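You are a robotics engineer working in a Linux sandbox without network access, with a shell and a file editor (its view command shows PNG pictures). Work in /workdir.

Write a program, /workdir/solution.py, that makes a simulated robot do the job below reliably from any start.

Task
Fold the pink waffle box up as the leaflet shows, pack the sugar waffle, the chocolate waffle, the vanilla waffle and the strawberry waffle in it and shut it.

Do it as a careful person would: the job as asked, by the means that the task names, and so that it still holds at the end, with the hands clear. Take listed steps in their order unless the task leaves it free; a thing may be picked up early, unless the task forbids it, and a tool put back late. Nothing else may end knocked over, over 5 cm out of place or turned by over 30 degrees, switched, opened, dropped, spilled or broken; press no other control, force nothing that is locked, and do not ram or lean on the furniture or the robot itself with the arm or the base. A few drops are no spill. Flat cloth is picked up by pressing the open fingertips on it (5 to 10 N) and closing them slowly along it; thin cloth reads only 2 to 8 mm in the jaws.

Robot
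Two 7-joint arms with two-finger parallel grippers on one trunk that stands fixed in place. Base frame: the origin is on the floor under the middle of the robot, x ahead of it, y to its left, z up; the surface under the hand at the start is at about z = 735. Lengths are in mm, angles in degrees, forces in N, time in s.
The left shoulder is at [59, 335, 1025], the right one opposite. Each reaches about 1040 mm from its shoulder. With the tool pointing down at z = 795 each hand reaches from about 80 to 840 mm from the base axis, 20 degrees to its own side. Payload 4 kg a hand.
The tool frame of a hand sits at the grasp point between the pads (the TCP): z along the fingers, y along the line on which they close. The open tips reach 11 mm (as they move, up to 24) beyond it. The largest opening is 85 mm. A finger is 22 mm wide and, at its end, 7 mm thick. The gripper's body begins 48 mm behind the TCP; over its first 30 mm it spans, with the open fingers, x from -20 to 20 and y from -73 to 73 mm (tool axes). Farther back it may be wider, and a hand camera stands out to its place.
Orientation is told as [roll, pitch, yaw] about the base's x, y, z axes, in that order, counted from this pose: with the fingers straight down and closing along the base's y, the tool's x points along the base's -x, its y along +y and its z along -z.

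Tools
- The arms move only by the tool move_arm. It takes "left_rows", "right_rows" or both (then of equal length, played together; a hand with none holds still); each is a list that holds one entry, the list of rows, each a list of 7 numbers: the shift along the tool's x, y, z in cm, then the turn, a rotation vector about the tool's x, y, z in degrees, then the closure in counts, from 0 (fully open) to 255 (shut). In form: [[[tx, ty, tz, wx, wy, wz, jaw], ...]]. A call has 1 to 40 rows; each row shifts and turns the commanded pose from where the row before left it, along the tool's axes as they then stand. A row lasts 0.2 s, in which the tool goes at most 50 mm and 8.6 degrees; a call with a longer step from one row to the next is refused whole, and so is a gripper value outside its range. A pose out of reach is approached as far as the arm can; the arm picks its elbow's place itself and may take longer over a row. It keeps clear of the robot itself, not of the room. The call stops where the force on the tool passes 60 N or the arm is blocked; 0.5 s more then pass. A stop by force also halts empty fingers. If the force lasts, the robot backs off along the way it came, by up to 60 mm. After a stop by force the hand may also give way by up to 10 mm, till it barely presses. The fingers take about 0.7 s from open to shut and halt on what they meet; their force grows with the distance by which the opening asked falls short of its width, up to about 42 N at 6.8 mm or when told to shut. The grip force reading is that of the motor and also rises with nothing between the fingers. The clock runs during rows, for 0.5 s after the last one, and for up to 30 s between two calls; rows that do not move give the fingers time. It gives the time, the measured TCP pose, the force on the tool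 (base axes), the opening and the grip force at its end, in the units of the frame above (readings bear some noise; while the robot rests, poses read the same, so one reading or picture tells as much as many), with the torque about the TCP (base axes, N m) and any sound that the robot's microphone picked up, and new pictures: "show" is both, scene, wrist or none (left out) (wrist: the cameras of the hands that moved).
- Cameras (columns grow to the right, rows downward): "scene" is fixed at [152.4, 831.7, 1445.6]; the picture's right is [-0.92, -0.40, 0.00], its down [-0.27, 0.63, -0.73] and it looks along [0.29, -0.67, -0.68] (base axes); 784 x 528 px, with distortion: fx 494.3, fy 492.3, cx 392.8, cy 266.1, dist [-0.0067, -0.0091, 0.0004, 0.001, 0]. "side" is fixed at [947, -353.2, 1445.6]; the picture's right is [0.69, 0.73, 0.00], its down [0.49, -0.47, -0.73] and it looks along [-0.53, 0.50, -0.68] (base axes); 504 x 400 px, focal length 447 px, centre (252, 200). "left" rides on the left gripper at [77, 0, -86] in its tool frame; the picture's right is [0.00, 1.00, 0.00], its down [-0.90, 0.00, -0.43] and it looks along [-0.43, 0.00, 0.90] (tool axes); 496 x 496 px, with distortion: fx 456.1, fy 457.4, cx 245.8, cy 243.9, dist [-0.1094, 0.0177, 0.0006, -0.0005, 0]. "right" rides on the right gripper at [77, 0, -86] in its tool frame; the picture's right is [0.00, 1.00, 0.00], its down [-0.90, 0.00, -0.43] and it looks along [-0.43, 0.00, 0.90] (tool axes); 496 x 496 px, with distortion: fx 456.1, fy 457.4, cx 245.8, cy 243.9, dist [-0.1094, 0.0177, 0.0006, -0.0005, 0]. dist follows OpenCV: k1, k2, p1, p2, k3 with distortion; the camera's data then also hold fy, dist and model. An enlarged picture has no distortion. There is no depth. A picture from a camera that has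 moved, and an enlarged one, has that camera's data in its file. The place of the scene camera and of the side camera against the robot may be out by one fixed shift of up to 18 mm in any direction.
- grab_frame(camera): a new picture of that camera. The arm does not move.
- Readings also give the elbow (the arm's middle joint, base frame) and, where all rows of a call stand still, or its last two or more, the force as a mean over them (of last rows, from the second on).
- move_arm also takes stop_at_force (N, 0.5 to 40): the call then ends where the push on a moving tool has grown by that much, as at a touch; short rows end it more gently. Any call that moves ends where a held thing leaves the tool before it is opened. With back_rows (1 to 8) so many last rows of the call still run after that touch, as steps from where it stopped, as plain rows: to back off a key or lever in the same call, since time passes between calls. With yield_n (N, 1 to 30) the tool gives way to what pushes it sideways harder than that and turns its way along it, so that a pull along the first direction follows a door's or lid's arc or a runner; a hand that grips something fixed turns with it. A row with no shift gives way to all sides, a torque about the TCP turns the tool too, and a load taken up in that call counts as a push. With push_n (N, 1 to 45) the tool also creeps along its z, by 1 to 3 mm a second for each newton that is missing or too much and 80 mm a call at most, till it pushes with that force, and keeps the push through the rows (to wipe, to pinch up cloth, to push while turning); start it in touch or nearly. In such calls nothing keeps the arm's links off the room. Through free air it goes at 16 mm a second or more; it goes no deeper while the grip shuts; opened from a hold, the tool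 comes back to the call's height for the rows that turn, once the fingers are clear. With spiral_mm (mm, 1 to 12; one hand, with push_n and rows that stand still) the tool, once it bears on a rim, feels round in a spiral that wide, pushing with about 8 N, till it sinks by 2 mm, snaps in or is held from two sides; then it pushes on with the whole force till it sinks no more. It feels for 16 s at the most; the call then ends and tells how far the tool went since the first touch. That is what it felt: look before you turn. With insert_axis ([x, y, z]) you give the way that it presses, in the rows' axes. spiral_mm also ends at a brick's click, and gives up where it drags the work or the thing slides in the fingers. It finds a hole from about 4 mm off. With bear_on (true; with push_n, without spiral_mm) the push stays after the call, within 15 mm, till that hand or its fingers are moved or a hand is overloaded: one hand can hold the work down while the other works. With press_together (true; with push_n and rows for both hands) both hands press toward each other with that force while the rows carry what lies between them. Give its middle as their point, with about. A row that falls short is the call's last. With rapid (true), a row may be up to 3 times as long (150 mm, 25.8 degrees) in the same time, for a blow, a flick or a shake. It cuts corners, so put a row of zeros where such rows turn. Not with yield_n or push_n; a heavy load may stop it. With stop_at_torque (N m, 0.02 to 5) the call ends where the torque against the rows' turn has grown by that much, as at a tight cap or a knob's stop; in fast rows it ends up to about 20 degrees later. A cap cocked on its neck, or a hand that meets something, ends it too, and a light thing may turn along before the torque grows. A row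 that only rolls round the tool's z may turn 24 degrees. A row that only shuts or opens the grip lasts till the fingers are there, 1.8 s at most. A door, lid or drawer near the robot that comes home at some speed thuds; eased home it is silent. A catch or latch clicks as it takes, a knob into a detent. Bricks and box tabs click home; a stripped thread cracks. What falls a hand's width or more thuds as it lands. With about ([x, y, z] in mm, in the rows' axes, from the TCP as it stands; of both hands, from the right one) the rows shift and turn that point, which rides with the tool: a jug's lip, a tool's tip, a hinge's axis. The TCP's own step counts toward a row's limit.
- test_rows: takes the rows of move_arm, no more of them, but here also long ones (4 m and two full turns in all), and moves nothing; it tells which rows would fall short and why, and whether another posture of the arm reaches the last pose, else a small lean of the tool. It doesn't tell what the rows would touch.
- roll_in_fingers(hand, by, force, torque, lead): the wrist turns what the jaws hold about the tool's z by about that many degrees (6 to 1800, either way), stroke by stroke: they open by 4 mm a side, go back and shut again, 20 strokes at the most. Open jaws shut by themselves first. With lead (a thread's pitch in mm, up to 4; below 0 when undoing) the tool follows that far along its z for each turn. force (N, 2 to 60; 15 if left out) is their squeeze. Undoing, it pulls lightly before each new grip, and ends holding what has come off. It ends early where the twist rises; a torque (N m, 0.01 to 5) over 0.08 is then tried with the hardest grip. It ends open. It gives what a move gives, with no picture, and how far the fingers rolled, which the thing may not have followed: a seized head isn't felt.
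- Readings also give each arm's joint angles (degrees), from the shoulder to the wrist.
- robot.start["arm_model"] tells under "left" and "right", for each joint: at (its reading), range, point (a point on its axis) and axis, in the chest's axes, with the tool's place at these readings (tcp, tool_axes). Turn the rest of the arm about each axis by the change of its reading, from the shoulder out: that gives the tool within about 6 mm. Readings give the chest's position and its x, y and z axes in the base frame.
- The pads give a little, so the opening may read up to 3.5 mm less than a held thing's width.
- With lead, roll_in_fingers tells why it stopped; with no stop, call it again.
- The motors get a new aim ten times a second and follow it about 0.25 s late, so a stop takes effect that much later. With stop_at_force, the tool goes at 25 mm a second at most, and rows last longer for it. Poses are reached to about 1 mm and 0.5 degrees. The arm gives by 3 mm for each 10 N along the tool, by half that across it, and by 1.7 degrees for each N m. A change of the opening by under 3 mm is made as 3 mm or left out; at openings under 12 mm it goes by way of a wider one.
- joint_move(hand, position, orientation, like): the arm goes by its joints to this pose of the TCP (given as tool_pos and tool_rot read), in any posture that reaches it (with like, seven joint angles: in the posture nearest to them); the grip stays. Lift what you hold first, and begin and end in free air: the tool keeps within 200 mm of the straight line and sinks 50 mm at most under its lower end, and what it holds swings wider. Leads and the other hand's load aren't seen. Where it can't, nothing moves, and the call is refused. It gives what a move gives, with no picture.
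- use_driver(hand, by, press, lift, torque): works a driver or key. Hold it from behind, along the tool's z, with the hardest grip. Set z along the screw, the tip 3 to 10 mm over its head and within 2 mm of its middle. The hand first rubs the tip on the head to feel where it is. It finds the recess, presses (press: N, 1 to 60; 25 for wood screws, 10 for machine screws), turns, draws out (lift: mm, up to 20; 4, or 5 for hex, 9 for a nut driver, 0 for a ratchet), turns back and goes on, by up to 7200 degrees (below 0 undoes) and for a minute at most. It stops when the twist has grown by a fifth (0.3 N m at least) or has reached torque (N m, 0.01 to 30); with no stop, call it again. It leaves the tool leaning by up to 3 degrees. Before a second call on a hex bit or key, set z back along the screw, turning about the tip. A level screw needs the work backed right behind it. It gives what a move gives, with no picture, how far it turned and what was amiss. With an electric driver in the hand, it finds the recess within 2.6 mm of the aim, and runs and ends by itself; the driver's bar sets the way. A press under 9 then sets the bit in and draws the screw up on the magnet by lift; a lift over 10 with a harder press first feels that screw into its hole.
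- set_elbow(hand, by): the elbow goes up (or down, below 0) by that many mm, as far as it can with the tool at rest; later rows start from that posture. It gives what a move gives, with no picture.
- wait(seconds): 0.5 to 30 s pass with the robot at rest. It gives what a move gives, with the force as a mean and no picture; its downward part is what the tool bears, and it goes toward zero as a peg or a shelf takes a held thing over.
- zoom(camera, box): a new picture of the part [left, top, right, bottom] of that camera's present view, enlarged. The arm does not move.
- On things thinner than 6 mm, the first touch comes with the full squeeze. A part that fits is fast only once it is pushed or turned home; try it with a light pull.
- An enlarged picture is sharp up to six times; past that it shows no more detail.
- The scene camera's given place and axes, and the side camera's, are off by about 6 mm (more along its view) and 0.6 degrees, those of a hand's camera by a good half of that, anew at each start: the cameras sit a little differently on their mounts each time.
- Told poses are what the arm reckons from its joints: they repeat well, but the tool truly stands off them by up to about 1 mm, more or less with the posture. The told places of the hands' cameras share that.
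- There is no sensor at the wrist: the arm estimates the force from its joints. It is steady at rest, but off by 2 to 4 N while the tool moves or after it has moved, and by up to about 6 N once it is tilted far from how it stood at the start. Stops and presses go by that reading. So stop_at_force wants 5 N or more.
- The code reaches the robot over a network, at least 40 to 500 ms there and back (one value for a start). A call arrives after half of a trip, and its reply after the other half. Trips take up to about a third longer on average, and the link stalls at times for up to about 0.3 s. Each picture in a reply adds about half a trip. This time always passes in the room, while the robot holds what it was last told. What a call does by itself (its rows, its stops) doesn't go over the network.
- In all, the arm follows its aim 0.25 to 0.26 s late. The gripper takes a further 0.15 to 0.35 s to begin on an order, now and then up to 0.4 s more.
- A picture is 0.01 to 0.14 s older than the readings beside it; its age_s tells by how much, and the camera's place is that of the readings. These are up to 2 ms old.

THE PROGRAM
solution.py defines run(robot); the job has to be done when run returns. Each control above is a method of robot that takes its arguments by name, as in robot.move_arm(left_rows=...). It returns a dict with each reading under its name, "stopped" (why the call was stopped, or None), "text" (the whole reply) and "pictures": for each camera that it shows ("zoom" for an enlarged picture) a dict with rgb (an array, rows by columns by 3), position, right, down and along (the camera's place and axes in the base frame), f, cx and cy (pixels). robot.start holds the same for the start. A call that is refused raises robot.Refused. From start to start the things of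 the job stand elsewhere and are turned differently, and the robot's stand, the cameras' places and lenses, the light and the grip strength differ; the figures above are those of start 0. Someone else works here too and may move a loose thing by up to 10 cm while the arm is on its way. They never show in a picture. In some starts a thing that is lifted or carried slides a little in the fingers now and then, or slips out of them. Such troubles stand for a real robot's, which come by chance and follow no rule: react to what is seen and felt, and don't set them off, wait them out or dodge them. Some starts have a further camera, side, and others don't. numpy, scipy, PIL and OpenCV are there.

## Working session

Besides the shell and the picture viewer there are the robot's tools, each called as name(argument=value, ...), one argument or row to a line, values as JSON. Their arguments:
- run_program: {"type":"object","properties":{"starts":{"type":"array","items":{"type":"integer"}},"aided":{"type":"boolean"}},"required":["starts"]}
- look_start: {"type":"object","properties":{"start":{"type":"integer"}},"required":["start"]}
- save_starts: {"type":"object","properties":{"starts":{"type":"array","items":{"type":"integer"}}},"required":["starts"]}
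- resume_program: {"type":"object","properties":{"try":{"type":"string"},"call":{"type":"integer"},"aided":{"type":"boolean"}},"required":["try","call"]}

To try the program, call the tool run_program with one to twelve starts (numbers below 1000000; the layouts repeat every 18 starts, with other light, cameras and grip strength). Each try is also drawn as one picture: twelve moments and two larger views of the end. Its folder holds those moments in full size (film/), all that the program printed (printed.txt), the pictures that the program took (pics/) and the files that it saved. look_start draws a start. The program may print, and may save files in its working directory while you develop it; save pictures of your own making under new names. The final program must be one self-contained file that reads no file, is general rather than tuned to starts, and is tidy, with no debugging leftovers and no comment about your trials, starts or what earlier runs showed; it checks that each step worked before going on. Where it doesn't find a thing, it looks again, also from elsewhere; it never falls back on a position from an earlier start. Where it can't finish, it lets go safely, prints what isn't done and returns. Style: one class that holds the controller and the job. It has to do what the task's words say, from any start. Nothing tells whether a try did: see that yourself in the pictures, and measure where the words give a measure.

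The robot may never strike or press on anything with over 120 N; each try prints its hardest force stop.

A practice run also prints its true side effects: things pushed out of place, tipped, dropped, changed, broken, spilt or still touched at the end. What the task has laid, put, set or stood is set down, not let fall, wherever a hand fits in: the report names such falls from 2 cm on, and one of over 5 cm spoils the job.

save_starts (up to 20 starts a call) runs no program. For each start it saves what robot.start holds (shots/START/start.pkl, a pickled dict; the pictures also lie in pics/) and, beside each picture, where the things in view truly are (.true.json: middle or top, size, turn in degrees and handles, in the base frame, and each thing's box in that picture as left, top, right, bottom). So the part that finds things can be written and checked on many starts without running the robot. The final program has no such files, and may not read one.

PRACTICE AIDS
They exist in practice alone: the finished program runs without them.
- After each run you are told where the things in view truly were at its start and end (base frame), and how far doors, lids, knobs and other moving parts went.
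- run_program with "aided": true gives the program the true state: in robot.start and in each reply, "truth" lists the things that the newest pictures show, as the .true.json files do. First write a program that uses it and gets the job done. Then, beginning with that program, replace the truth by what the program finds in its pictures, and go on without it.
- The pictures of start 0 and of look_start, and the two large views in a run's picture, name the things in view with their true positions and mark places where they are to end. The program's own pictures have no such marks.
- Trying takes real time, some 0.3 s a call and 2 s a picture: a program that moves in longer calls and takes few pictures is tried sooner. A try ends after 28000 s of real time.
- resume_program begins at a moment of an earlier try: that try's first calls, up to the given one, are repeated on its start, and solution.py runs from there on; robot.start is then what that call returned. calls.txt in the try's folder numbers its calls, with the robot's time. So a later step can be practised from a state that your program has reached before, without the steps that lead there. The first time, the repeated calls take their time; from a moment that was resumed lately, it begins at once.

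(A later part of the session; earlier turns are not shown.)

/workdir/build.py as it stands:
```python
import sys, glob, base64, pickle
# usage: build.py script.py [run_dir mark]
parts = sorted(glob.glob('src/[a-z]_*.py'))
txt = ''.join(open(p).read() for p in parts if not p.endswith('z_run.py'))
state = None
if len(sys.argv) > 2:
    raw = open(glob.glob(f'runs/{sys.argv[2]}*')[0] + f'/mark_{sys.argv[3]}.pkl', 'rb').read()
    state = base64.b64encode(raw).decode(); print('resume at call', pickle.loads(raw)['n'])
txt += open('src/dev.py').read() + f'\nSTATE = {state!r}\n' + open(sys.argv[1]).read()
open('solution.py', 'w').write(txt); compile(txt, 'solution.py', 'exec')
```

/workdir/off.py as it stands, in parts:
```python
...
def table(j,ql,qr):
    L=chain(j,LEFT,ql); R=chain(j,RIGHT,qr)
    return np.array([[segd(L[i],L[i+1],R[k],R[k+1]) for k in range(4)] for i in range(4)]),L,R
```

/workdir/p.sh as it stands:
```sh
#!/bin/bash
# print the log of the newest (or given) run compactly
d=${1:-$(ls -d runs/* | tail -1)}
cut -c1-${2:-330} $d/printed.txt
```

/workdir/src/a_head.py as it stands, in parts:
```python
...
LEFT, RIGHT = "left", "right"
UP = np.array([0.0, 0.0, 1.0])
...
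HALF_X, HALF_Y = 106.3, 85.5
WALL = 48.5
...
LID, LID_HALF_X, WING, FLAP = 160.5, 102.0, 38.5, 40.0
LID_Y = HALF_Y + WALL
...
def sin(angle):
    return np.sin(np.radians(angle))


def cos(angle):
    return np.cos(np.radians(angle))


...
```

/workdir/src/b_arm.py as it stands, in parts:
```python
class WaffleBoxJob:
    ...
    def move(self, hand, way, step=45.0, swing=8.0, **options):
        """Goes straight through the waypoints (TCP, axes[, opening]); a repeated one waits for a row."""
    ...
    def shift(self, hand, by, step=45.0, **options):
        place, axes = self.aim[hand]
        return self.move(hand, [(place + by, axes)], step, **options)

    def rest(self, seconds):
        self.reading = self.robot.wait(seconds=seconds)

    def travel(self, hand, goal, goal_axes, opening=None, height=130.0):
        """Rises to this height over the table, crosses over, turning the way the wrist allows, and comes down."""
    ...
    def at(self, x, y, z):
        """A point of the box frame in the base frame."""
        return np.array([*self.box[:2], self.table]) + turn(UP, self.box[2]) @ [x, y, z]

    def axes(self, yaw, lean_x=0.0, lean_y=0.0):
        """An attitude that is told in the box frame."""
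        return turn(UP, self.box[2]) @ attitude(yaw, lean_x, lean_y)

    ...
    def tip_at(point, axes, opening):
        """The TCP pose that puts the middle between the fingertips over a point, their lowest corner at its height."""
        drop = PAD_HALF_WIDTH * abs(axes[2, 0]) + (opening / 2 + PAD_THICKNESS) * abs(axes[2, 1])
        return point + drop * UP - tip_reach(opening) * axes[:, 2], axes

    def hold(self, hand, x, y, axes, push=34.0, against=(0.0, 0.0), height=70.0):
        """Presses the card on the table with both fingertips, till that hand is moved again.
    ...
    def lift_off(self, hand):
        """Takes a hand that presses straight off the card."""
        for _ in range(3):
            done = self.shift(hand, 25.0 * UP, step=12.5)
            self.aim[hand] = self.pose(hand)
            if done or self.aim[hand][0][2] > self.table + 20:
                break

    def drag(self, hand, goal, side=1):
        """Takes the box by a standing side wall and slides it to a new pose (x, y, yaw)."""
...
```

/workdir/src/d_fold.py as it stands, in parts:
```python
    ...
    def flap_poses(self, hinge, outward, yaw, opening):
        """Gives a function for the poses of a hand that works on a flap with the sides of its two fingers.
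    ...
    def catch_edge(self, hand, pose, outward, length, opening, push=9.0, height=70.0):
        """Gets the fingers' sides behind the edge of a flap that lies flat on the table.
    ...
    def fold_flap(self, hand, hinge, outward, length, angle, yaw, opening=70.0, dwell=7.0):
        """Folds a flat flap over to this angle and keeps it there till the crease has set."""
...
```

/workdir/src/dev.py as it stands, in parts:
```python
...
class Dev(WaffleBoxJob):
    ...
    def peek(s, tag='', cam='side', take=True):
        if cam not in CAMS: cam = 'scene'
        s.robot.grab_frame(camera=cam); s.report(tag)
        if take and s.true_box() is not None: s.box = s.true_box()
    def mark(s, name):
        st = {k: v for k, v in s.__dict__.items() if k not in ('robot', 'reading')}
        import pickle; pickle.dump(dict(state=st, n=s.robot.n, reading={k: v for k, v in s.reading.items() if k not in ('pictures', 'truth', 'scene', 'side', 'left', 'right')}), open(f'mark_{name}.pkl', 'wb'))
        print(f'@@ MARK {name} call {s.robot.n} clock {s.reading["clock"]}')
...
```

run_program(
  starts=[1],
  aided=true,
)

```text
start 1: the program ran to its end; ended at 49 s after 41 calls; force stops 0; side effects: none; picture: runs/022_start1/film.png
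truly, at the start (base frame, mm): pink waffle box middle [380.0, 149.0, 736.0], turned -6.0 degrees; sugar waffle middle [392.0, -152.0, 749.0], turned 135.0 degrees; pink waffle box inside top [380.0, 150.0, 737.0], turned -6.0 degrees; chocolate waffle middle [336.0, -204.0, 749.0], turned 130.0 degrees; vanilla waffle middle [470.0, -235.0, 749.0], turned 132.0 degrees; strawberry waffle middle [415.0, -287.0, 749.0], turned 136.0 degrees; pink waffle box right side middle [510.0, 136.0, 736.0], turned to 0.0 degrees (shut 90.0, open 0.0); waffle box leaflet middle [738.0, 118.0, 868.0], turned -92.0 degrees; pink waffle box right front ear middle [498.0, 24.0, 736.0], turned to -0.0 degrees (shut 90.0, open 0.0); pink waffle box right back ear middle [521.0, 244.0, 736.0], turned to 0.0 degrees (shut 90.0, open 0.0); pink waffle box front wall middle [368.0, 39.0, 736.0], turned to -0.0 degrees (shut 90.0, open 0.0); pink waffle box wall top middle [366.0, 13.0, 736.0], turned to -0.0 degrees (shut 90.0, open 0.0); pink waffle box back wall middle [391.0, 258.0, 736.0], turned to -0.0 degrees (shut 90.0, open 0.0); pink waffle box inner wall middle [363.0, -14.0, 736.0], turned to -0.0 degrees (shut 90.0, open 0.0); pink waffle box right lid wing middle [523.0, 354.0, 736.0], turned to 0.0 degrees (shut 90.0, open 0.0); waffle tray middle [403.0, -219.0, 741.0], turned 43.0 degrees
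truly, at the end (base frame, mm): pink waffle box middle [380.0, 149.0, 736.0], turned -6.0 degrees; sugar waffle middle [392.0, -152.0, 749.0], turned 135.0 degrees; pink waffle box inside top [380.0, 150.0, 737.0], turned -6.0 degrees; chocolate waffle middle [335.0, -204.0, 749.0], turned 130.0 degrees; vanilla waffle middle [470.0, -234.0, 749.0], turned 132.0 degrees; strawberry waffle middle [415.0, -286.0, 749.0], turned 136.0 degrees; waffle tray middle [403.0, -219.0, 741.0], turned 43.0 degrees; pink waffle box right side middle [510.0, 136.0, 736.0], turned to 0.0 degrees (shut 90.0, open 0.0); waffle box leaflet middle [738.0, 118.0, 868.0], turned -92.0 degrees; pink waffle box right front ear middle [498.0, 24.0, 736.0], turned to -0.0 degrees (shut 90.0, open 0.0); pink waffle box right back ear middle [521.0, 244.0, 736.0], turned to 0.0 degrees (shut 90.0, open 0.0); pink waffle box front wall middle [368.0, 39.0, 736.0], turned to -0.0 degrees (shut 90.0, open 0.0); pink waffle box wall top middle [366.0, 13.0, 736.0], turned to -0.0 degrees (shut 90.0, open 0.0); pink waffle box back wall middle [391.0, 258.0, 736.0], turned to -0.0 degrees (shut 90.0, open 0.0); pink waffle box inner wall middle [363.0, -14.0, 736.0], turned to -0.0 degrees (shut 90.0, open 0.0); pink waffle box right lid wing middle [523.0, 354.0, 736.0], turned to 0.0 degrees (shut 90.0, open 0.0)
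truly, parts that move: pink waffle box right side turns from 90 (shut) to 0 (open) degrees: 0 at the start, 0 to 0 on the way, 0 at the end; pink waffle box right front ear turns from 90 (shut) to 0 (open) degrees: -0 at the start, -0 to -0 on the way, -0 at the end; pink waffle box right back ear turns from 90 (shut) to 0 (open) degrees: 0 at the start, 0 to 0 on the way, 0 at the end; pink waffle box front wall turns from 90 (shut) to 0 (open) degrees: -0 at the start, -0 to -0 on the way, -0 at the end; pink waffle box wall top turns from 90 (shut) to 0 (open) degrees: -0 at the start, -0 to -0 on the way, -0 at the end; pink waffle box back wall turns from 90 (shut) to 0 (open) degrees: -0 at the start, -0 to -0 on the way, -0 at the end; pink waffle box inner wall turns from 90 (shut) to 0 (open) degrees: -0 at the start, -0 to -0 on the way, -0 at the end; pink waffle box right lid wing turns from 90 (shut) to 0 (open) degrees: 0 at the start, 0 to 0 on the way, 0 at the end
5  49 -42 110  50  41  74] 
   asked 55.0
#23 29s r tip [ 469.9 -235.4    9.3] lag [ 0.   0.4 -0.2] att [-48.    0.2  -0.1] F [ 0.4  0.7 -1.2] w60.0 g0.0 q [-15  49 -42 110  50  41  75] stopped in row 1 (right hand): the held thing left the tool; the comma
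   asked 50.0
   rest 51.1 2.4 [ 0.5  0.6 -0.6]
#25 32s r tip [ 469.8 -235.6   37.9] lag [ 0.1  0.2 -0.5] att [-48.    0.2  -0.1] F [-0.6  1.2 -1.6] w51.1 g2.4 q [-17  46 -45 109  46  45  78] 
   up 51.1 2.1 [-0.6  1.1 -1.6]
   now {'name': 'vanilla waffle', 'centre': [470.0, -235.0, 779.0], 'size': [84.0, 55.0, 20.0], 'yaw': 132.0, 'tilt': 0, 'foot_top_z': [769.0, 789.0]}
#28 34s r tip [ 470.  -234.8    7.6] lag [-0.1 -0.6 -0.2] att [-48.    0.2  -0.1] F [-0.4  0.8  0.4] w51.1 g2.8 q [-15  49 -42 110  49  41  75] 
#29 35s r tip [ 470.  -234.8   11.5] lag [-0.1 -0.2 -0.4] att [-48.    0.2  -0.1] F [-0.6  0.7  0.6] w68.0 g0.0 q [-15  49 -42 110  49  41  75] 
strawberry waffle {'name': 'strawberry waffle', 'centre': [415.0, -287.0, 749.0], 'size': [84.0, 55.0, 20.0], 'yaw': 136.0, 'tilt': 0, 'foot_top_z': [739.0, 759.0]}
#30 37s r tip [ 414.7 -285.9   11.1] lag [ 0.3 -1.1  0. ] att [-43.8  -0.   -0. ] F [0.7 0.7 0.3] w68.0 g0.1 q [-22  44 -41 122  54  34  77] 
#31 38s r tip [ 415.3 -286.4    8.7] lag [-0.3 -0.6 -0.1] att [-43.8  -0.   -0. ] F [0.7 0.9 0.3] w58.0 g0.0 q [-22  44 -41 122  54  34  77] 
   asked 58.0
#32 40s r tip [ 415.3 -286.4    8.1] lag [-0.3 -0.6 -0.1] att [-43.8  -0.   -0. ] F [0.6 0.8 0.3] w55.2 g0.6 q [-22  44 -41 122  54  34  77] 
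   asked 55.0
#33 41s r tip [ 415.  -286.7    7.3] lag [ 0.  -0.3 -1. ] att [-43.8  -0.   -0. ] F [0.4 1.1 3.4] w45.6 g10.4 q [-22  44 -41 122  54  34  77] 
   asked 43.0
   rest 45.6 10.8 [-0.1  0.2  4.5]
#35 43s r tip [ 414.7 -287.1   37.2] lag [ 0.3  0.1 -0.9] att [-43.8  -0.   -0. ] F [ 0.3  0.7 -2.6] w45.6 g10.2 q [-25  41 -46 121  49  38  82] 
   up 45.6 10.1 [ 0.3  0.8 -2.7]
   now {'name': 'strawberry waffle', 'centre': [415.0, -287.0, 778.0], 'size': [84.0, 55.0, 20.0], 'yaw': 136.0, 'tilt': 0, 'foot_top_z': [768.0, 788.0]}
#38 46s r tip [ 415.1 -286.2    7.3] lag [-0.1 -0.8 -1. ] att [-43.8   0.1  -0.1] F [-0.5  0.4  3.2] w45.6 g10.2 q [-22  44 -41 122  54  34  77] 
#39 47s r tip [ 414.5 -286.6   10.8] lag [ 0.5 -0.4  0.3] att [-43.8   0.1  -0.1] F [-0.2  0.2  1.3] w68.0 g0.0 q [-22  44 -40 122  54  34  77] 
#40 48s r tip [ 414.6 -287.   211.1] lag [0.4 0.  0. ] att [-43.7  -0.1  -0.1] F [-0.2  0.3 -1.7] w68.0 g0.0 q [-42  26 -68 108  27  64 101]
```

```bash
cd /workdir && grep -v "now {" runs/022_start1/printed.txt | cut -c1-260 | head -42; grep -n "held thing" runs/022_start1/texts.txt | cut -c1-600
```

```text
sugar waffle {'name': 'sugar waffle', 'centre': [392.0, -152.0, 749.0], 'size': [84.0, 55.0, 20.0], 'yaw': 135.0, 'tilt': 0, 'foot_top_z': [739.0, 759.0]}
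#2 3s r tip [ 391.1 -152.2   11. ] lag [0.9 0.2 0.2] att [-45.1   0.1  -0.1] F [-0.7  1.5  0.2] w68.4 g0.1 q [ -1  46 -42 119  53  36  56] 
#3 4s r tip [ 391.1 -152.5    9.4] lag [ 0.9  0.5 -0.7] att [-45.1   0.1  -0.1] F [-0.4  1.5 -0.8] w58.3 g0.0 q [ -1  46 -42 119  53  36  57] 
   asked 58.0
#4 5s r tip [ 391.1 -152.5    8.7] lag [ 0.9  0.5 -0.8] att [-45.1   0.1  -0.1] F [-0.5  1.4 -0.6] w54.4 g1.2 q [ -1  46 -42 119  53  36  57] 
   asked 54.0
   rest 54.4 0.5 [-0.5  1.4 -0.6]
#6 8s r tip [ 392.  -152.1   37.9] lag [0.  0.1 0. ] att [-45.1  -0.   -0.1] F [-0.4  1.  -2.4] w54.4 g0.2 q [ -4  43 -46 118  48  40  60] 
   up 54.4 0.7 [-0.6  0.8 -2.7]
#9 10s r tip [ 391.6 -152.5    7.8] lag [0.3 0.5 0.1] att [-45.1   0.2  -0.1] F [-0.3  0.7  0.5] w54.4 g0.2 q [ -1  46 -42 119  53  36  57] 
#10 11s r tip [ 391.7 -152.3   11.1] lag [0.3 0.3 0.1] att [-45.1   0.1  -0. ] F [-0.4  0.7  0.5] w68.4 g0.2 q [  0  46 -42 119  53  36  57] 
chocolate waffle {'name': 'chocolate waffle', 'centre': [336.0, -204.0, 749.0], 'size': [84.0, 55.0, 20.0], 'yaw': 130.0, 'tilt': 0, 'foot_top_z': [739.0, 759.0]}
#11 13s r tip [ 334.8 -204.2   11.5] lag [ 1.2  0.2 -0.3] att [-49.9  -0.   -0. ] F [0.4 0.5 0.3] w68.4 g0.0 q [ -2  39 -36 132  58  26  47] 
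#12 14s r tip [ 336.2 -204.1    9.3] lag [-0.2  0.1 -0.6] att [-50.2   0.1  -0.1] F [0.2 0.9 0. ] w58.3 g0.1 q [ -2  39 -36 132  58  26  47] 
   asked 58.0
#13 15s r tip [ 336.2 -204.1    8.4] lag [-0.2  0.1 -0.9] att [-50.2   0.1  -0.1] F [0.1 1.  0.8] w52.8 g0.9 q [ -2  39 -36 132  58  26  47] 
   asked 52.5
   rest 53.2 0.8 [0.2 1.  0.9]
#15 18s r tip [ 335.7 -204.4   38.4] lag [ 0.3  0.4 -0.9] att [-50.2  -0.   -0. ] F [ 0.6  0.6 -2.2] w52.8 g1.1 q [ -7  36 -43 131  50  31  54] 
   up 52.8 0.5 [ 0.6  0.8 -2.1]
#18 21s r tip [ 334.8 -204.2    7.9] lag [ 1.2  0.2 -0.4] att [-50.2   0.1  -0. ] F [1.  0.3 0.3] w52.8 g0.5 q [ -2  39 -35 132  58  25  47] stopped in row 2 (right hand): the held thing left the tool; the comma
#19 22s r tip [ 335.7 -203.5   11.4] lag [ 0.3 -0.5 -0.4] att [-50.2   0.1  -0. ] F [1.2 0.2 0.1] w67.6 g0.1 q [ -2  39 -36 132  58  26  47] 
vanilla waffle {'name': 'vanilla waffle', 'centre': [470.0, -235.0, 749.0], 'size': [84.0, 55.0, 20.0], 'yaw': 132.0, 'tilt': 0, 'foot_top_z': [739.0, 759.0]}
#20 24s r tip [ 470.1 -235.2   10.6] lag [-0.2  0.2  0.4] att [-48.    0.2  -0.1] F [ 0.9  1.1 -0.8] w67.6 g0.1 q [-15  49 -42 110  50  41  75] 
#21 26s r tip [ 469.8 -235.1    8.2] lag [0.1 0.1 0.3] att [-48.    0.2  -0.1] F [ 0.7  0.9 -1.1] w57.6 g0.1 q [-15  49 -42 110  50  41  74] 
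   asked 58.0
#22 27s r tip [ 469.9 -235.1    7.7] lag [0.  0.1 0.3] att [-48.    0.2  -0.1] F [ 0.7  0.9 -1.1] w55.2 g0.6 q [-15  49 -42 110  50  41  74] 
   asked 55.0
#23 29s r tip [ 469.9 -235.4    9.3] lag [ 0.   0.4 -0.2] att [-48.    0.2  -0.1] F [ 0.4  0.7 -1.2] w60.0 g0.0 q [-15  49 -42 110  50  41  75] stopped in row 1 (right hand): the held thing left the tool; the comma
   asked 50.0
   rest 51.1 2.4 [ 0.5  0.6 -0.6]
#25 32s r tip [ 469.8 -235.6   37.9] lag [ 0.1  0.2 -0.5] att [-48.    0.2  -0.1] F [-0.6  1.2 -1.6] w51.1 g2.4 q [-17  46 -45 109  46  45  78] 
   up 51.1 2.1 [-0.6  1.1 -1.6]
#28 34s r tip [ 470.  -234.8    7.6] lag [-0.1 -0.6 -0.2] att [-48.    0.2  -0.1] F [-0.4  0.8  0.4] w51.1 g2.8 q [-15  49 -42 110  49  41  75] 
#29 35s r tip [ 470.  -234.8   11.5] lag [-0.1 -0.2 -0.4] att [-48.    0.2  -0.1] F [-0.6  0.7  0.6] w68.0 g0.0 q [-15  49 -42 110  49  41  75] 
strawberry waffle {'name': 'strawberry waffle', 'centre': [415.0, -287.0, 749.0], 'size': [84.0, 55.0, 20.0], 'yaw': 136.0, 'tilt': 0, 'foot_top_z': [739.0, 759.0]}
#30 37s r tip [ 414.7 -285.9   11.1] lag [ 0.3 -1.1  0. ] att [-43.8  -0.   -0. ] F [0.7 0.7 0.3] w68.0 g0.1 q [-22  44 -41 122  54  34  77] 
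#31 38s r tip [ 415.3 -286.4    8.7] lag [-0.3 -0.6 -0.1] att [-43.8  -0.   -0. ] F [0.7 0.9 0.3] w58.0 g0.0 q [-22  44 -41 122  54  34  77] 
   asked 58.0
#32 40s r tip [ 415.3 -286.4    8.1] lag [-0.3 -0.6 -0.1] att [-43.8  -0.   -0. ] F [0.6 0.8 0.3] w55.2 g0.6 q [-22  44 -41 122  54  34  77] 
   asked 55.0
#33 41s r tip [ 415.  -286.7    7.3] lag [ 0.  -0.3 -1. ] att [-43.8  -0.   -0. ] F [0.4 1.1 3.4] w45.6 g10.4 q [-22  44 -41 122  54  34  77] 
336:stopped in row 2 (right hand): the held thing left the tool; the commanded pose is now the measured one
448:stopped in row 1 (right hand): the held thing left the tool; the commanded pose is now the measured one
```

```bash
cd /workdir && cat > src/e_lid.py <<'E'

    def fold_lid_flaps(self):
        """Creases the lid's two wings and its flap while the lid still lies on the table."""
        middle = LID_Y + 95.0
        self.hold(RIGHT, -62, middle - 10, self.axes(-90, 0, -25))
        self.fold_flap(LEFT, (LID_HALF_X, middle), (1, 0), WING, 155.0, 0.0, opening=55.0)
        self.hook("far wing")
        self.lift_off(RIGHT)
        self.travel(RIGHT, self.at(0, 40, 110), self.axes(-90, 0, -25), height=70.0)
        self.travel(LEFT, self.at(-165, middle, 90), self.axes(0), height=70.0)
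        self.hold(RIGHT, 25, middle - 10, self.axes(-90, 0, -25), against=(3, 0))
        self.fold_flap(LEFT, (-LID_HALF_X, middle), (-1, 0), WING, 155.0, 0.0, opening=55.0)
        self.hook("near wing")
        self.lift_off(RIGHT)
        self.travel(LEFT, self.at(-165, 370, 90), self.axes(0), height=70.0)
        self.hold(RIGHT, 0, 195, self.axes(-90, 0, -28), against=(0, 3))
        self.fold_flap(LEFT, (0, LID_Y + LID), (0, 1), FLAP, 165.0, 270.0)
        self.hook("flap")
        self.lift_off(RIGHT)

    def raise_lid(self, hand):
        """Lifts the lid off the table by its end and stands it up, which creases the back wall."""
        length, opening = WALL + LID + 1.0, 60.0
        pose, outward, _ = self.flap_poses((0, HALF_Y), (0, 1), 270.0, opening)
        floor, edge, way = self.catch_edge(hand, pose, outward, length, opening, push=7.0)
        arc = []
        for a in np.r_[5.5, 7.5, 10.0, np.arange(13.0, 89.0, 3.0)]:
            squeeze = np.interp(a, [5, 30, 60], [5.0, 4.0, 1.0])
            overlap = np.interp(a, [5, 15, 40], [9.0, 14.0, 22.0])
            arc.append(pose(length * cos(a) + (edge - length) - squeeze, floor + length * sin(a) - overlap))
        self.move(hand, way + arc[:6])
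        self.hook("19")
        self.move(hand, arc[6:16])
        self.hook("49")
        self.move(hand, arc[16:])
        self.hook("88")
        self.rest(7.0)
        self.move(hand, arc[:13:-1] + [pose(190.0, 150.0)], step=25.0)
E
cat > exp.py <<'E'
def script(j):
    def hook(s, tag):
        s.peek(tag, take=False); s.peek(tag, 'scene', take=False)
    Dev.hook = hook
    ax = j.axes(0)
    j.move(RIGHT, [(*j.tip_at(j.at(0, -83, 62), ax, 0.0), 0.0)] + [j.tip_at(j.at(0, -83, 62), ax, 0.0)] * 3)
    j.move(RIGHT, [j.tip_at(j.at(0, -83, 35), ax, 0.0)], step=3.0, stop_at_force=12.0)
    j.peek('pressed', take=False)
    j.shift(RIGHT, -6 * UP, step=2.0)
    j.peek('pressed more', take=False)
    j.lift_off(RIGHT)
    j.peek('released', take=False)
    j.lift_off(LEFT)
    j.travel(RIGHT, j.at(0, -300, 110), j.axes(-90), height=70.0)
    j.drag(LEFT, np.array([478.0, 50.0, 0.0]))
    j.travel(LEFT, j.at(165, 229, 90), j.axes(0), height=70.0)
    j.peek('dragged'); j.mark('dragged')
    j.fold_lid_flaps()
    j.mark('flaps')
    j.hold(RIGHT, 0, 0, j.axes(-90, 0, -25), push=25.0, against=(0, 3))
    j.raise_lid(LEFT)
    j.hook('raised')
    j.lift_off(RIGHT)
    j.rest(3.0)
    j.hook('free'); j.mark('raised')
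E
python3 build.py exp.py 021 rolled
```

```text
resume at call 81
```

resume_program(
  try="021_start1",
  call=81,
  aided=true,
)

```text
start 1: the program ran to its end; ended at 333 s after 82 calls; force stops 0; side effects: none; picture: runs/023_start1/film.png
truly, at the start (base frame, mm): pink waffle box middle [380.0, 149.0, 736.0], turned -6.0 degrees; sugar waffle middle [392.0, -152.0, 749.0], turned 135.0 degrees; pink waffle box inside top [380.0, 150.0, 737.0], turned -6.0 degrees; chocolate waffle middle [336.0, -204.0, 749.0], turned 130.0 degrees; vanilla waffle middle [470.0, -235.0, 749.0], turned 132.0 degrees; strawberry waffle middle [415.0, -287.0, 749.0], turned 136.0 degrees; pink waffle box right side middle [510.0, 136.0, 736.0], turned to 0.0 degrees (shut 90.0, open 0.0); waffle box leaflet middle [738.0, 118.0, 868.0], turned -92.0 degrees; pink waffle box right front ear middle [498.0, 24.0, 736.0], turned to -0.0 degrees (shut 90.0, open 0.0); pink waffle box right back ear middle [521.0, 244.0, 736.0], turned to 0.0 degrees (shut 90.0, open 0.0); pink waffle box front wall middle [368.0, 39.0, 736.0], turned to -0.0 degrees (shut 90.0, open 0.0); pink waffle box wall top middle [366.0, 13.0, 736.0], turned to -0.0 degrees (shut 90.0, open 0.0); pink waffle box back wall middle [391.0, 258.0, 736.0], turned to -0.0 degrees (shut 90.0, open 0.0); pink waffle box inner wall middle [363.0, -14.0, 736.0], turned to -0.0 degrees (shut 90.0, open 0.0); pink waffle box right lid wing middle [523.0, 354.0, 736.0], turned to 0.0 degrees (shut 90.0, open 0.0); waffle tray middle [403.0, -219.0, 741.0], turned 43.0 degrees
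truly, at the end (base frame, mm): pink waffle box middle [475.0, 33.0, 736.0], turned 1.0 degrees; sugar waffle middle [392.0, -152.0, 749.0], turned 135.0 degrees; pink waffle box inside top [475.0, 34.0, 738.0], turned 1.0 degrees; chocolate waffle middle [336.0, -204.0, 749.0], turned 130.0 degrees; vanilla waffle middle [470.0, -235.0, 749.0], turned 132.0 degrees; strawberry waffle middle [415.0, -287.0, 749.0], turned 136.0 degrees; pink waffle box inner wall middle [477.0, -47.0, 762.0], turned to 94.9 degrees (shut 90.0, open 0.0); pink waffle box front wall middle [477.0, -53.0, 761.0], turned to 89.4 degrees (shut 90.0, open 0.0); pink waffle box wall top middle [477.0, -50.0, 785.0], turned to 84.2 degrees (shut 90.0, open 0.0); pink waffle box right side middle [582.0, 34.0, 761.0], turned to 89.8 degrees (shut 90.0, open 0.0); pink waffle box left side middle [369.0, 31.0, 761.0], turned to 88.9 degrees (shut 90.0, open 0.0); pink waffle box back wall middle [474.0, 143.0, 736.0], turned to 0.0 degrees (shut 90.0, open 0.0); pink waffle box right back ear middle [554.0, 117.0, 760.0], turned to 89.0 degrees (shut 90.0, open 0.0); pink waffle box left back ear middle [394.0, 116.0, 761.0], turned to 86.7 degrees (shut 90.0, open 0.0); pink waffle box lid flap middle [471.0, 327.0, 756.0], turned to 97.7 degrees (shut 90.0, open 0.0); pink waffle box lid middle [472.0, 248.0, 736.0], turned to -0.0 degrees (shut 90.0, open 0.0)
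truly, parts that move: pink waffle box right side turns from 90 (shut) to 0 (open) degrees: 0 at the start, 0 to 89.9 on the way, 89.8 at the end; pink waffle box right front ear turns from 90 (shut) to 0 (open) degrees: -0 at the start, -0 to 106.7 on the way, 89.6 at the end; pink waffle box right back ear turns from 90 (shut) to 0 (open) degrees: 0 at the start, 0 to 89.1 on the way, 89 at the end; pink waffle box front wall turns from 90 (shut) to 0 (open) degrees: -0 at the start, -0 to 91.5 on the way, 89.4 at the end; pink waffle box wall top turns from 90 (shut) to 0 (open) degrees: -0 at the start, -0 to 99.5 on the way, 84.2 at the end; pink waffle box back wall turns from 90 (shut) to 0 (open) degrees: -0 at the start, -0.2 to -0 on the way, 0 at the end; pink waffle box inner wall turns from 90 (shut) to 0 (open) degrees: -0 at the start, -0 to 107.8 on the way, 94.9 at the end; pink waffle box right lid wing turns from 90 (shut) to 0 (open) degrees: 0 at the start, 0 to 152.5 on the way, 90.1 at the end
9] lag [ 0.2 -0.3 -0.3] att [-85.7  -0.7  -0.3] F [0.1 2.2 1.7] w60.0 g0.6 q [ 14  43  26 113 -34  31 -59] 
#145 305s l tip [ -0.  301.5   1.1] lag [ 0.  -0.1 -0.5] att [-85.7  -0.7  -0.3] F [-0.2  1.7  1.1] w60.0 g0.6 q [ 15  43  26 113 -34  31 -60] 
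#146 306s l tip [  0.5 297.6   0.9] lag [-0.5  0.7 -0.3] att [-85.7  -0.7  -0.3] F [-0.7  2.5  1.7] w60.0 g0.3 q [ 15  43  26 113 -34  31 -60] 
#147 310s l tip [  0.4 284.9  53.5] lag [-0.3 -0.3  0.2] att [-90.1  -0.3   0.1] F [-0.3 -1.6 -0.4] w60.0 g0.0 q [ 20  37  30 111 -28  39 -62] 
== 19 #148 box [476.6  35.2   1. ] est-true [ 2.7 15.4 -1.3] tilt 0 fw=89.4 iw=94.9 lbe=86.7 ls=88.9 lf=97.7 rbe=89.0 rs=89.8 wt=84.2
== 19 #149 box [476.6  35.2   1. ] est-true [ 2.7 15.4 -1.3] tilt 0 fw=89.4 iw=94.9 lbe=86.7 ls=88.9 lf=97.7 rbe=89.0 rs=89.8 wt=84.2
#150 313s l tip [ -0.1 226.8 137.3] lag [ 0.2 -0.5 -0.2] att [-90.1  -0.3   0. ] F [-0.1 -0.8  0.6] w60.0 g0.1 q [ 32  28  35 106 -20  52 -77] 
== 49 #151 box [476.6  35.2   1. ] est-true [ 2.7 15.4 -1.3] tilt 0 fw=89.4 iw=94.9 lbe=86.7 ls=88.9 lf=97.7 rbe=89.0 rs=89.8 wt=84.2
== 49 #152 box [476.6  35.2   1. ] est-true [ 2.7 15.4 -1.3] tilt 0 fw=89.4 iw=94.9 lbe=86.7 ls=88.9 lf=97.7 rbe=89.0 rs=89.8 wt=84.2
#153 316s l tip [ -0.6  96.6 188.1] lag [0.6 0.3 0.4] att [-90.1  -0.2   0. ] F [-0.5 -0.4 -0.1] w60.0 g0.1 q [ 47  28  35  94 -18  63 -97] 
== 88 #154 box [476.6  35.2   1. ] est-true [ 2.7 15.4 -1.3] tilt 0 fw=89.4 iw=94.9 lbe=86.7 ls=88.9 rbe=89.0 rlw=90.1 rs=89.8 wt=84.2
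== 88 #155 box [476.6  35.2   1. ] est-true [ 2.7 15.4 -1.3] tilt 0 fw=89.4 iw=94.9 lbe=86.7 ls=88.9 rbe=89.0 rlw=90.1 rs=89.8 wt=84.2
#157 328s l tip [ -0.1 286.7 149.8] lag [ 0.2 -0.3  0.2] att [-90.1  -0.2   0.2] F [-0.9 -0.9 -0.5] w60.0 g0.0 q [ 25  27  37 105 -20  54 -69] 
== raised #158 box [476.6  35.2   1. ] est-true [ 2.7 15.4 -1.3] tilt 0 fw=89.4 iw=94.9 lbe=86.7 ls=88.9 lf=97.7 rbe=89.0 rs=89.8 wt=84.2
== raised #159 box [476.6  35.2   1. ] est-true [ 2.7 15.4 -1.3] tilt 0 fw=89.4 iw=94.9 lbe=86.7 ls=88.9 lf=97.7 rbe=89.0 rs=89.8 wt=84.2
#160 330s r tip [-4.7 -9.  17.3] lag [ 2.8  5.6 14.8] att [-90.4   0.3 -24.5] F [-1.3  2.2 -0.5] w85.2 g0.1 q [  7  55 -37  99  21  22  43] 
== free #162 box [475.4  32.6   0.9] est-true [ 3.9 18.  -1.1] tilt 0 fw=89.4 iw=94.9 lbe=86.7 ls=88.9 lf=97.7 rbe=89.0 rs=89.8 wt=84.2
== free #163 box [475.4  32.6   0.9] est-true [ 3.9 18.  -1.1] tilt 0 fw=89.4 iw=94.9 lbe=86.7 ls=88.9 lf=97.7 rbe=89.0 rs=89.8 wt=84.2
@@ MARK raised call 163 clock 333.1
```

```bash
cd /workdir && ./p.sh "" 215 | head -95; grep -n -i "click\|sound\|thud" runs/023_start1/texts.txt | head
```

```text
#82 171s r tip [  0.1 -83.2  61.4] lag [-0.3  0.2  0.6] att [ 0.1  0.5 -0.1] F [-0.2  0.3 -1. ] w0.0 g26.0 q [ 32  65 -48  56  43  75 109] 
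#83 173s r tip [  0.2 -82.5  52.1] lag [ -0.4  -0.5 -17.1] att [ 0.1  0.5 -0.1] F [-0.8 -0.2  0.5] w0.0 g26.4 q [ 32  65 -47  56  43  74 109] touch
     + {'heard': 'click, click'}
== pressed #84 box [477.8 234.6  -0.3] est-true [0. 0. 0.] tilt 0 fw=89.4 iw=94.9 lbe=86.9 ls=89.0 rbe=89.1 rs=89.0 wt=84.2
#85 175s r tip [  0.3 -81.9  51.7] lag [ 0.  -0.5 -5.6] att [ 0.1  0.3 -0.2] F [-1.9 -1.6  8. ] w0.0 g22.7 q [ 32  65 -47  56  44  73 109] 
== pressed more #86 box [477.8 234.6  -0.3] est-true [0. 0. 0.] tilt 0 fw=89.9 iw=94.9 lbe=86.9 ls=89.0 rbe=89.1 rs=89.0 wt=84.2
#87 176s r tip [ -0.2 -82.8  69.6] lag [0.4 0.3 1.5] att [ 0.1  0.5 -0.1] F [ 1.1  1.2 -2.1] w0.0 g25.9 q [ 32  64 -47  55  43  76 109] 
== released #88 box [477.8 234.6  -0.3] est-true [0. 0. 0.] tilt 0 fw=89.4 iw=94.9 lbe=86.9 ls=89.0 rbe=89.1 rs=89.0 wt=84.2
#89 177s l tip [-4.8 89.3 12. ] lag [ 6.1 -0.4 16.5] att [-0.3 10.1 -0.3] F [-0.2 -0.2 -0.8] w85.2 g0.0 q [-19  50 -32 101  32  49 152] 
#90 180s r tip [   1.2 -300.1   88. ] lag [-1.1  0.1 -1.7] att [-90.   -0.2   0. ] F [0.1 2.4 0.3] w0.0 g26.5 q [ 14  41 -30  92  24  53  37] 
#91 184s l tip [110.9  -0.   16.9] lag [-0.6 -0.  -0.4] att [90.2 -0.   0.2] F [-0.6 -0.2 -0.3] w45.1 g0.2 q [ 5 49 -9 86  9 46 73] 
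#92 186s l tip [106.6   0.3  13.6] lag [-0.4 -0.4  0.3] att [90.2  0.2  0.2] F [-0.7  0.3 -1. ] w2.4 g27.1 q [ 5 49 -9 87 10 45 73] 
#93 191s l tip [107.1   0.8  16.6] lag [-0.8 -0.8 -0.1] att [89.9  0.1  0.1] F [-0.1 -1.   1.3] w44.9 g0.2 q [24 55 -9 72  8 54 57] 
#94 194s l tip [165.2 229.6  68.1] lag [-0.3 -0.7  0.7] att [0.4 0.2 0.2] F [-1.3 -2.3 -0.9] w44.9 g0.0 q [-10  54 -31  72  28  62 156] 
== dragged #95 box [479.3  50.6  -0.2] est-true [-1.3 -0.6  0.2] tilt 0 fw=89.4 iw=94.9 ls=89.0 rbe=89.0 rs=89.9 wt=84.2
@@ MARK dragged call 95 clock 194.3
#96 198s r tip [-61.5 218.2  11.2] lag [-0.5  0.8 -1.6] att [-90.   -0.1 -24.6] F [-0.   1.8 -0.7] w85.2 g0.0 q [ 37  62 -31  74  23  30  24] 
#97 199s r tip [-60.6 219.9   7. ] lag [-1.4 -0.9  2.6] att [-89.9   0.1 -25. ] F [-4.5 -8.6 28.2] w85.6 g1.6 q [ 37  63 -31  74  23  29  24] 
#98 200s r tip [-61.1 219.9   7. ] lag [-4.  -8.   2.7] att [-89.9  -0.3 -26. ] F [-0.2  1.8 30.9] w85.6 g0.7 q [ 37  63 -31  75  23  27  24] 
#99 202s l tip [161.8 228.9   5.3] lag [-0.3  0.  -0.4] att [4.7 0.  0.9] F [ 0.7 -1.  -0.4] w54.8 g0.1 q [-10  58 -29  74  29  54 151] 
#100 203s l tip [161.4 228.8   0.6] lag [ 0.1  0.1 -5.7] att [4.7 0.  0.9] F [-0.1 -1.1 -0.4] w54.8 g0.0 q [-10  59 -29  75  29  54 151] touch
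#101 205s l tip [155.3 229.6   3.4] lag [-7.2 -0.7 -3.2] att [ 4.2 -1.2  0.9] F [13.  -1.9  0.1] w54.8 g0.1 q [-10  57 -29  78  30  51 150] 
#102 206s l tip [155.2 229.8   1.9] lag [-4.9 -0.9 -1.7] att [ 4.2 -0.9  0.9] F [10.2 -1.5  0. ] w54.8 g0.0 q [-10  58 -29  78  30  52 151] 
#103 213s l tip [ 91.1 228.8  14.7] lag [-1.1  0.2 -2.2] att [-0.1 -0.1  0.1] F [-1.4 -0.3  4.2] w55.2 g0.7 q [-12  51 -30  91  32  46 150] 
#105 222s l tip [131.8 229.1  51.4] lag [-0.7 -0.1 -0.7] att [-0.1 -0.1  0.1] F [-0.9 -0.4 -1.8] w54.8 g0.1 q [-12  52 -32  80  30  56 154] 
== far wing #106 box [480.3  52.4   0.2] est-true [-1.  -1.8 -0.5] tilt 0 lbe=86.8 ls=89.0 rbe=89.0 rlw=90.1 rs=89.9
== far wing #107 box [480.3  52.4   0.2] est-true [-1.  -1.8 -0.5] tilt 0 lbe=86.8 ls=89.0 rbe=89.0 rlw=90.1 rs=89.9
#108 224s r tip [-64.1 213.1   7.6] lag [ 3.1  6.6 24.3] att [-89.8  -0.2 -25. ] F [-0.   3.9  2.9] w85.6 g0.1 q [ 37  62 -31  76  23  28  24] 
#109 226s r tip [-0.2 43.2 98.2] lag [0.2 1.1 2.3] att [-90.   -0.1 -24.7] F [ 0.1  2.  -0.5] w85.2 g0.1 q [ 11  50 -41  90  19  34  39] 
#110 228s l tip [-164.8  229.3   70.3] lag [-0.1 -0.3  0.2] att [-0.1 -0.1  0.1] F [-1.1  0.2 -0.5] w54.8 g0.0 q [-16  23 -34 137  29  26 138] 
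#111 230s r tip [ 24.8 218.1   7.7] lag [0.2 0.8 1.9] att [-90.   -0.1 -24.7] F [0.7 3.2 2.1] w85.2 g0.0 q [ 33  69 -34  58  21  40  34] 
#112 232s r tip [ 25.7 218.7   7. ] lag [-0.7  0.3  2.6] att [-90.    0.1 -25.1] F [-6.  -7.3 29.3] w85.6 g1.3 q [ 33  70 -34  58  21  40  35] 
#113 233s r tip [ 23.5 218.8   6.9] lag [-5.2 -7.   2.8] att [-90.2  -0.8 -26.1] F [ 1.7  4.7 30.9] w86.4 g2.1 q [ 32  69 -34  60  21  37  34] 
#114 234s l tip [-161.6  229.3    5. ] lag [ 0.2 -0.4 -0.1] att [ 4.7 -0.1 -0.6] F [-0.3 -0.4 -1.4] w54.8 g0.1 q [  2  33 -12 140  45  10 119] 
#115 236s l tip [-161.6  228.8    0.5] lag [ 0.2  0.1 -5.6] att [ 4.6 -0.2 -0.6] F [ 0.3  0.2 -0.8] w54.8 g0.0 q [  4  34 -10 140  46   9 118] touch
#116 238s l tip [-157.9  229.6    1. ] lag [ 9.8 -0.6 -0.7] att [ 3.5  1.2 -0.8] F [-16.   -1.6   5.7] w55.6 g1.5 q [  0  35 -15 138  45  13 120] 
#117 238s l tip [-157.9  229.2    0.9] lag [ 6.  -0.2 -0.7] att [ 3.8  0.8 -0.9] F [-11.2  -0.3   5.1] w55.2 g0.6 q [  1  35 -14 139  45  12 120] 
#118 245s l tip [-91.6 229.8  13.9] lag [-0.1 -0.7 -1.5] att [ 0.   0.  -0.3] F [-1.7 -0.9  3.5] w55.2 g0.6 q [-11  37 -27 127  42  25 130] 
#120 255s l tip [-131.3  229.4   50.7] lag [ 0.3 -0.3 -0.1] att [ 0.   0.  -0.3] F [-0.8 -1.6  0. ] w54.8 g0.0 q [-15  29 -32 132  36  27 133] 
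== near wing #121 box [480.3  47.4   0.2] est-true [-1.   3.2 -0.5] tilt 0 iw=94.9 lbe=86.8 llw=92.0 ls=89.0 rbe=89.0 rlw=90.1 rs=89.9
== near wing #122 box [480.3  47.4   0.2] est-true [-1.   3.2 -0.5] tilt 0 iw=94.9 lbe=86.8 llw=92.0 ls=89.0 rbe=89.0 rlw=90.1 rs=89.9
#123 256s r tip [ 19.9 212.9   7. ] lag [ 3.6  5.7 24.8] att [-89.9  -0.5 -25. ] F [2.5 5.4 6.1] w86.4 g1.9 q [ 33  68 -33  61  21  38  34] 
#124 258s l tip [-165.   370.7   70.9] lag [-0.1 -0.6 -0.4] att [ 0.   0.1 -0.2] F [-1.5 -1.  -0.1] w54.8 g0.0 q [-54  27 -45 135  38  32 159] 
#125 260s r tip [ -0.3 192.8   7.9] lag [0.2 2.1 2.3] att [-90.3   0.3 -27.8] F [-0.4  1.3  4.5] w85.6 g1.2 q [ 29  65 -34  71  20  30  34] 
#126 261s r tip [  0.9 194.1   7. ] lag [-1.   0.9  3.2] att [-90.3   0.5 -28.2] F [-6.7 -8.5 31.5] w86.4 g2.2 q [ 29  66 -35  71  20  30  35] 
#127 262s r tip [ -0.9 194.    7.2] lag [-3.4 -7.8  3.1] att [-90.5  -0.3 -29.2] F [-1.5  5.  31.5] w86.4 g2.4 q [ 28  65 -34  73  20  27  34] 
#128 270s l tip [  0.3 356.1   6.1] lag [-0.4 -0.6 -1.1] att [-86.3  -0.4   0.1] F [-0.3 -0.7  0.1] w70.0 g0.0 q [  7  43  25 111 -33  33 -53] 
#129 272s l tip [ -0.1 356.2   0.5] lag [ 0.  -0.7 -5.5] att [-86.4  -0.4   0.1] F [-0.3  0.4  0.1] w70.0 g0.4 q [  6  44  25 111 -33  32 -52] touch
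#130 274s l tip [ -0.4 341.6   0.9] lag [ 0.5  0.2 -0.8] att [-86.4  -0.8  -0.4] F [-0.6  1.5  1.9] w70.0 g0.2 q [  9  43  25 112 -34  31 -54] 
#131 275s l tip [ -0.5 341.    1.1] lag [ 0.6 -3.1 -1. ] att [-86.6  -0.8  -0.6] F [-1.2  6.3  2.1] w70.0 g0.6 q [  9  43  25 112 -34  31 -54] 
#132 276s l tip [ -0.5 340.8   1.1] lag [ 0.6 -4.3 -1. ] att [-86.7  -0.8  -0.7] F [-1.2  8.8  2.1] w70.0 g0.9 q [  9  43  25 112 -33  31 -54] 
#133 283s l tip [  0.5 272.5  10.8] lag [-0.5 -0.9 -2.6] att [-89.9  -0.2   0.8] F [-0.3  4.7  4.8] w70.3 g0.9 q [ 17  42  25 112 -33  33 -60] 
#135 293s l tip [  0.5 322.4  51.4] lag [-0.5  1.2  0.7] att [-89.9  -0.1  -0.3] F [-0.7  0.4 -1.3] w70.0 g0.0 q [ 14  38  29 110 -28  39 -58] 
== flap #136 box [478.6  41.4   0.9] est-true [ 0.8  9.2 -1.1] tilt 0 iw=94.9 lbe=86.8 llw=92.0 ls=88.9 lf=97.7 rbe=89.0 rlw=90.1 rs=89.8
== flap #137 box [478.6  41.4   0.9] est-true [ 0.8  9.2 -1.1] tilt 0 iw=94.9 lbe=86.8 llw=92.0 ls=88.9 lf=97.7 rbe=89.0 rlw=90.1 rs=89.8
#138 295s r tip [ -5.  187.2   8.1] lag [ 4.   6.6 24. ] att [-89.9   0.1 -28.1] F [0.5 5.  4.7] w85.6 g0.5 q [ 28  64 -34  74  20  28  34] 
@@ MARK flaps call 138 clock 294.6
#139 297s r tip [-1.1 -3.5  7.4] lag [1.1 3.4 2.2] att [-90.3   0.2 -24.7] F [0.1 0.8 4. ] w85.6 g0.8 q [  8  56 -36  98  21  21  43] 
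#140 298s r tip [-1.1 -3.2  6.8] lag [1.1 3.1 2.8] att [-90.2   0.1 -24.7] F [-3.9 -4.4 24.9] w85.6 g1.6 q [  8  56 -36  98  21  21  43] 
#141 300s r tip [-1.9 -3.3  7.2] lag [-0.9 -2.4  2.5] att [-90.3  -0.2 -25.3] F [-0.2  4.5 23.2] w85.6 g0.9 q [  8  56 -36  99  21  20  43] 
#142 301s l tip [  0.4 315.9   4.1] lag [-0.4  0.7  0.9] att [-85.6  -0.8  -0.3] F [-1.1 -0.8  0.2] w60.0 g0.1 q [ 13  42  26 113 -34  32 -58] 
#143 302s l tip [  0.3 315.9   1. ] lag [-0.3  0.7 -6. ] att [-85.6  -0.7  -0.3] F [0.1 0.4 1. ] w60.0 g0.1 q [ 13  43  26 113 -34  31 -58] touch
#144 304s l tip [ -0.2 304.5   0.9] lag [ 0.2 -0.3 -0.3] att [-85.7  -0.7  -0.3] F [0.1 2.2 1.7] w60.0 g0.6 q [ 14  43  26 113 -34  31 -59] 
#145 305s l tip [ -0.  301.5   1.1] lag [ 0.  -0.1 -0.5] att [-85.7  -0.7  -0.3] F [-0.2  1.7  1.1] w60.0 g0.6 q [ 15  43  26 113 -34  31 -60] 
#146 306s l tip [  0.5 297.6   0.9] lag [-0.5  0.7 -0.3] att [-85.7  -0.7  -0.3] F [-0.7  2.5  1.7] w60.0 g0.3 q [ 15  43  26 113 -34  31 -60] 
#147 310s l tip [  0.4 284.9  53.5] lag [-0.3 -0.3  0.2] att [-90.1  -0.3   0.1] F [-0.3 -1.6 -0.4] w60.0 g0.0 q [ 20  37  30 111 -28  39 -62] 
== 19 #148 box [476.6  35.2   1. ] est-true [ 2.7 15.4 -1.3] tilt 0 fw=89.4 iw=94.9 lbe=86.7 ls=88.9 lf=97.7 rbe=89.0 rs=89.8 wt=84.2
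== 19 #149 box [476.6  35.2   1. ] est-true [ 2.7 15.4 -1.3] tilt 0 fw=89.4 iw=94.9 lbe=86.7 ls=88.9 lf=97.7 rbe=89.0 rs=89.8 wt=84.2
#150 313s l tip [ -0.1 226.8 137.3] lag [ 0.2 -0.5 -0.2] att [-90.1  -0.3   0. ] F [-0.1 -0.8  0.6] w60.0 g0.1 q [ 32  28  35 106 -20  52 -77] 
== 49 #151 box [476.6  35.2   1. ] est-true [ 2.7 15.4 -1.3] tilt 0 fw=89.4 iw=94.9 lbe=86.7 ls=88.9 lf=97.7 rbe=89.0 rs=89.8 wt=84.2
== 49 #152 box [476.6  35.2   1. ] est-true [ 2.7 15.4 -1.3] tilt 0 fw=89.4 iw=94.9 lbe=86.7 ls=88.9 lf=97.7 rbe=89.0 rs=89.8 wt=84.2
#153 316s l tip [ -0.6  96.6 188.1] lag [0.6 0.3 0.4] att [-90.1  -0.2   0. ] F [-0.5 -0.4 -0.1] w60.0 g0.1 q [ 47  28  35  94 -18  63 -97] 
== 88 #154 box [476.6  35.2   1. ] est-true [ 2.7 15.4 -1.3] tilt 0 fw=89.4 iw=94.9 lbe=86.7 ls=88.9 rbe=89.0 rlw=90.1 rs=89.8 wt=84.2
== 88 #155 box [476.6  35.2   1. ] est-true [ 2.7 15.4 -1.3] tilt 0 fw=89.4 iw=94.9 lbe=86.7 ls=88.9 rbe=89.0 rlw=90.1 rs=89.8 wt=84.2
#157 328s l tip [ -0.1 286.7 149.8] lag [ 0.2 -0.3  0.2] att [-90.1  -0.2   0.2] F [-0.9 -0.9 -0.5] w60.0 g0.0 q [ 25  27  37 105 -20  54 -69] 
== raised #158 box [476.6  35.2   1. ] est-true [ 2.7 15.4 -1.3] tilt 0 fw=89.4 iw=94.9 lbe=86.7 ls=88.9 lf=97.7 rbe=89.0 rs=89.8 wt=84.2
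== raised #159 box [476.6  35.2   1. ] est-true [ 2.7 15.4 -1.3] tilt 0 fw=89.4 iw=94.9 lbe=86.7 ls=88.9 lf=97.7 rbe=89.0 rs=89.8 wt=84.2
#160 330s r tip [-4.7 -9.  17.3] lag [ 2.8  5.6 14.8] att [-90.4   0.3 -24.5] F [-1.3  2.2 -0.5] w85.2 g0.1 q [  7  55 -37  99  21  22  43] 
== free #162 box [475.4  32.6   0.9] est-true [ 3.9 18.  -1.1] tilt 0 fw=89.4 iw=94.9 lbe=86.7 ls=88.9 lf=97.7 rbe=89.0 rs=89.8 wt=84.2
== free #163 box [475.4  32.6   0.9] est-true [ 3.9 18.  -1.1] tilt 0 fw=89.4 iw=94.9 lbe=86.7 ls=88.9 lf=97.7 rbe=89.0 rs=89.8 wt=84.2
@@ MARK raised call 163 clock 333.1
47:heard: click, click
```

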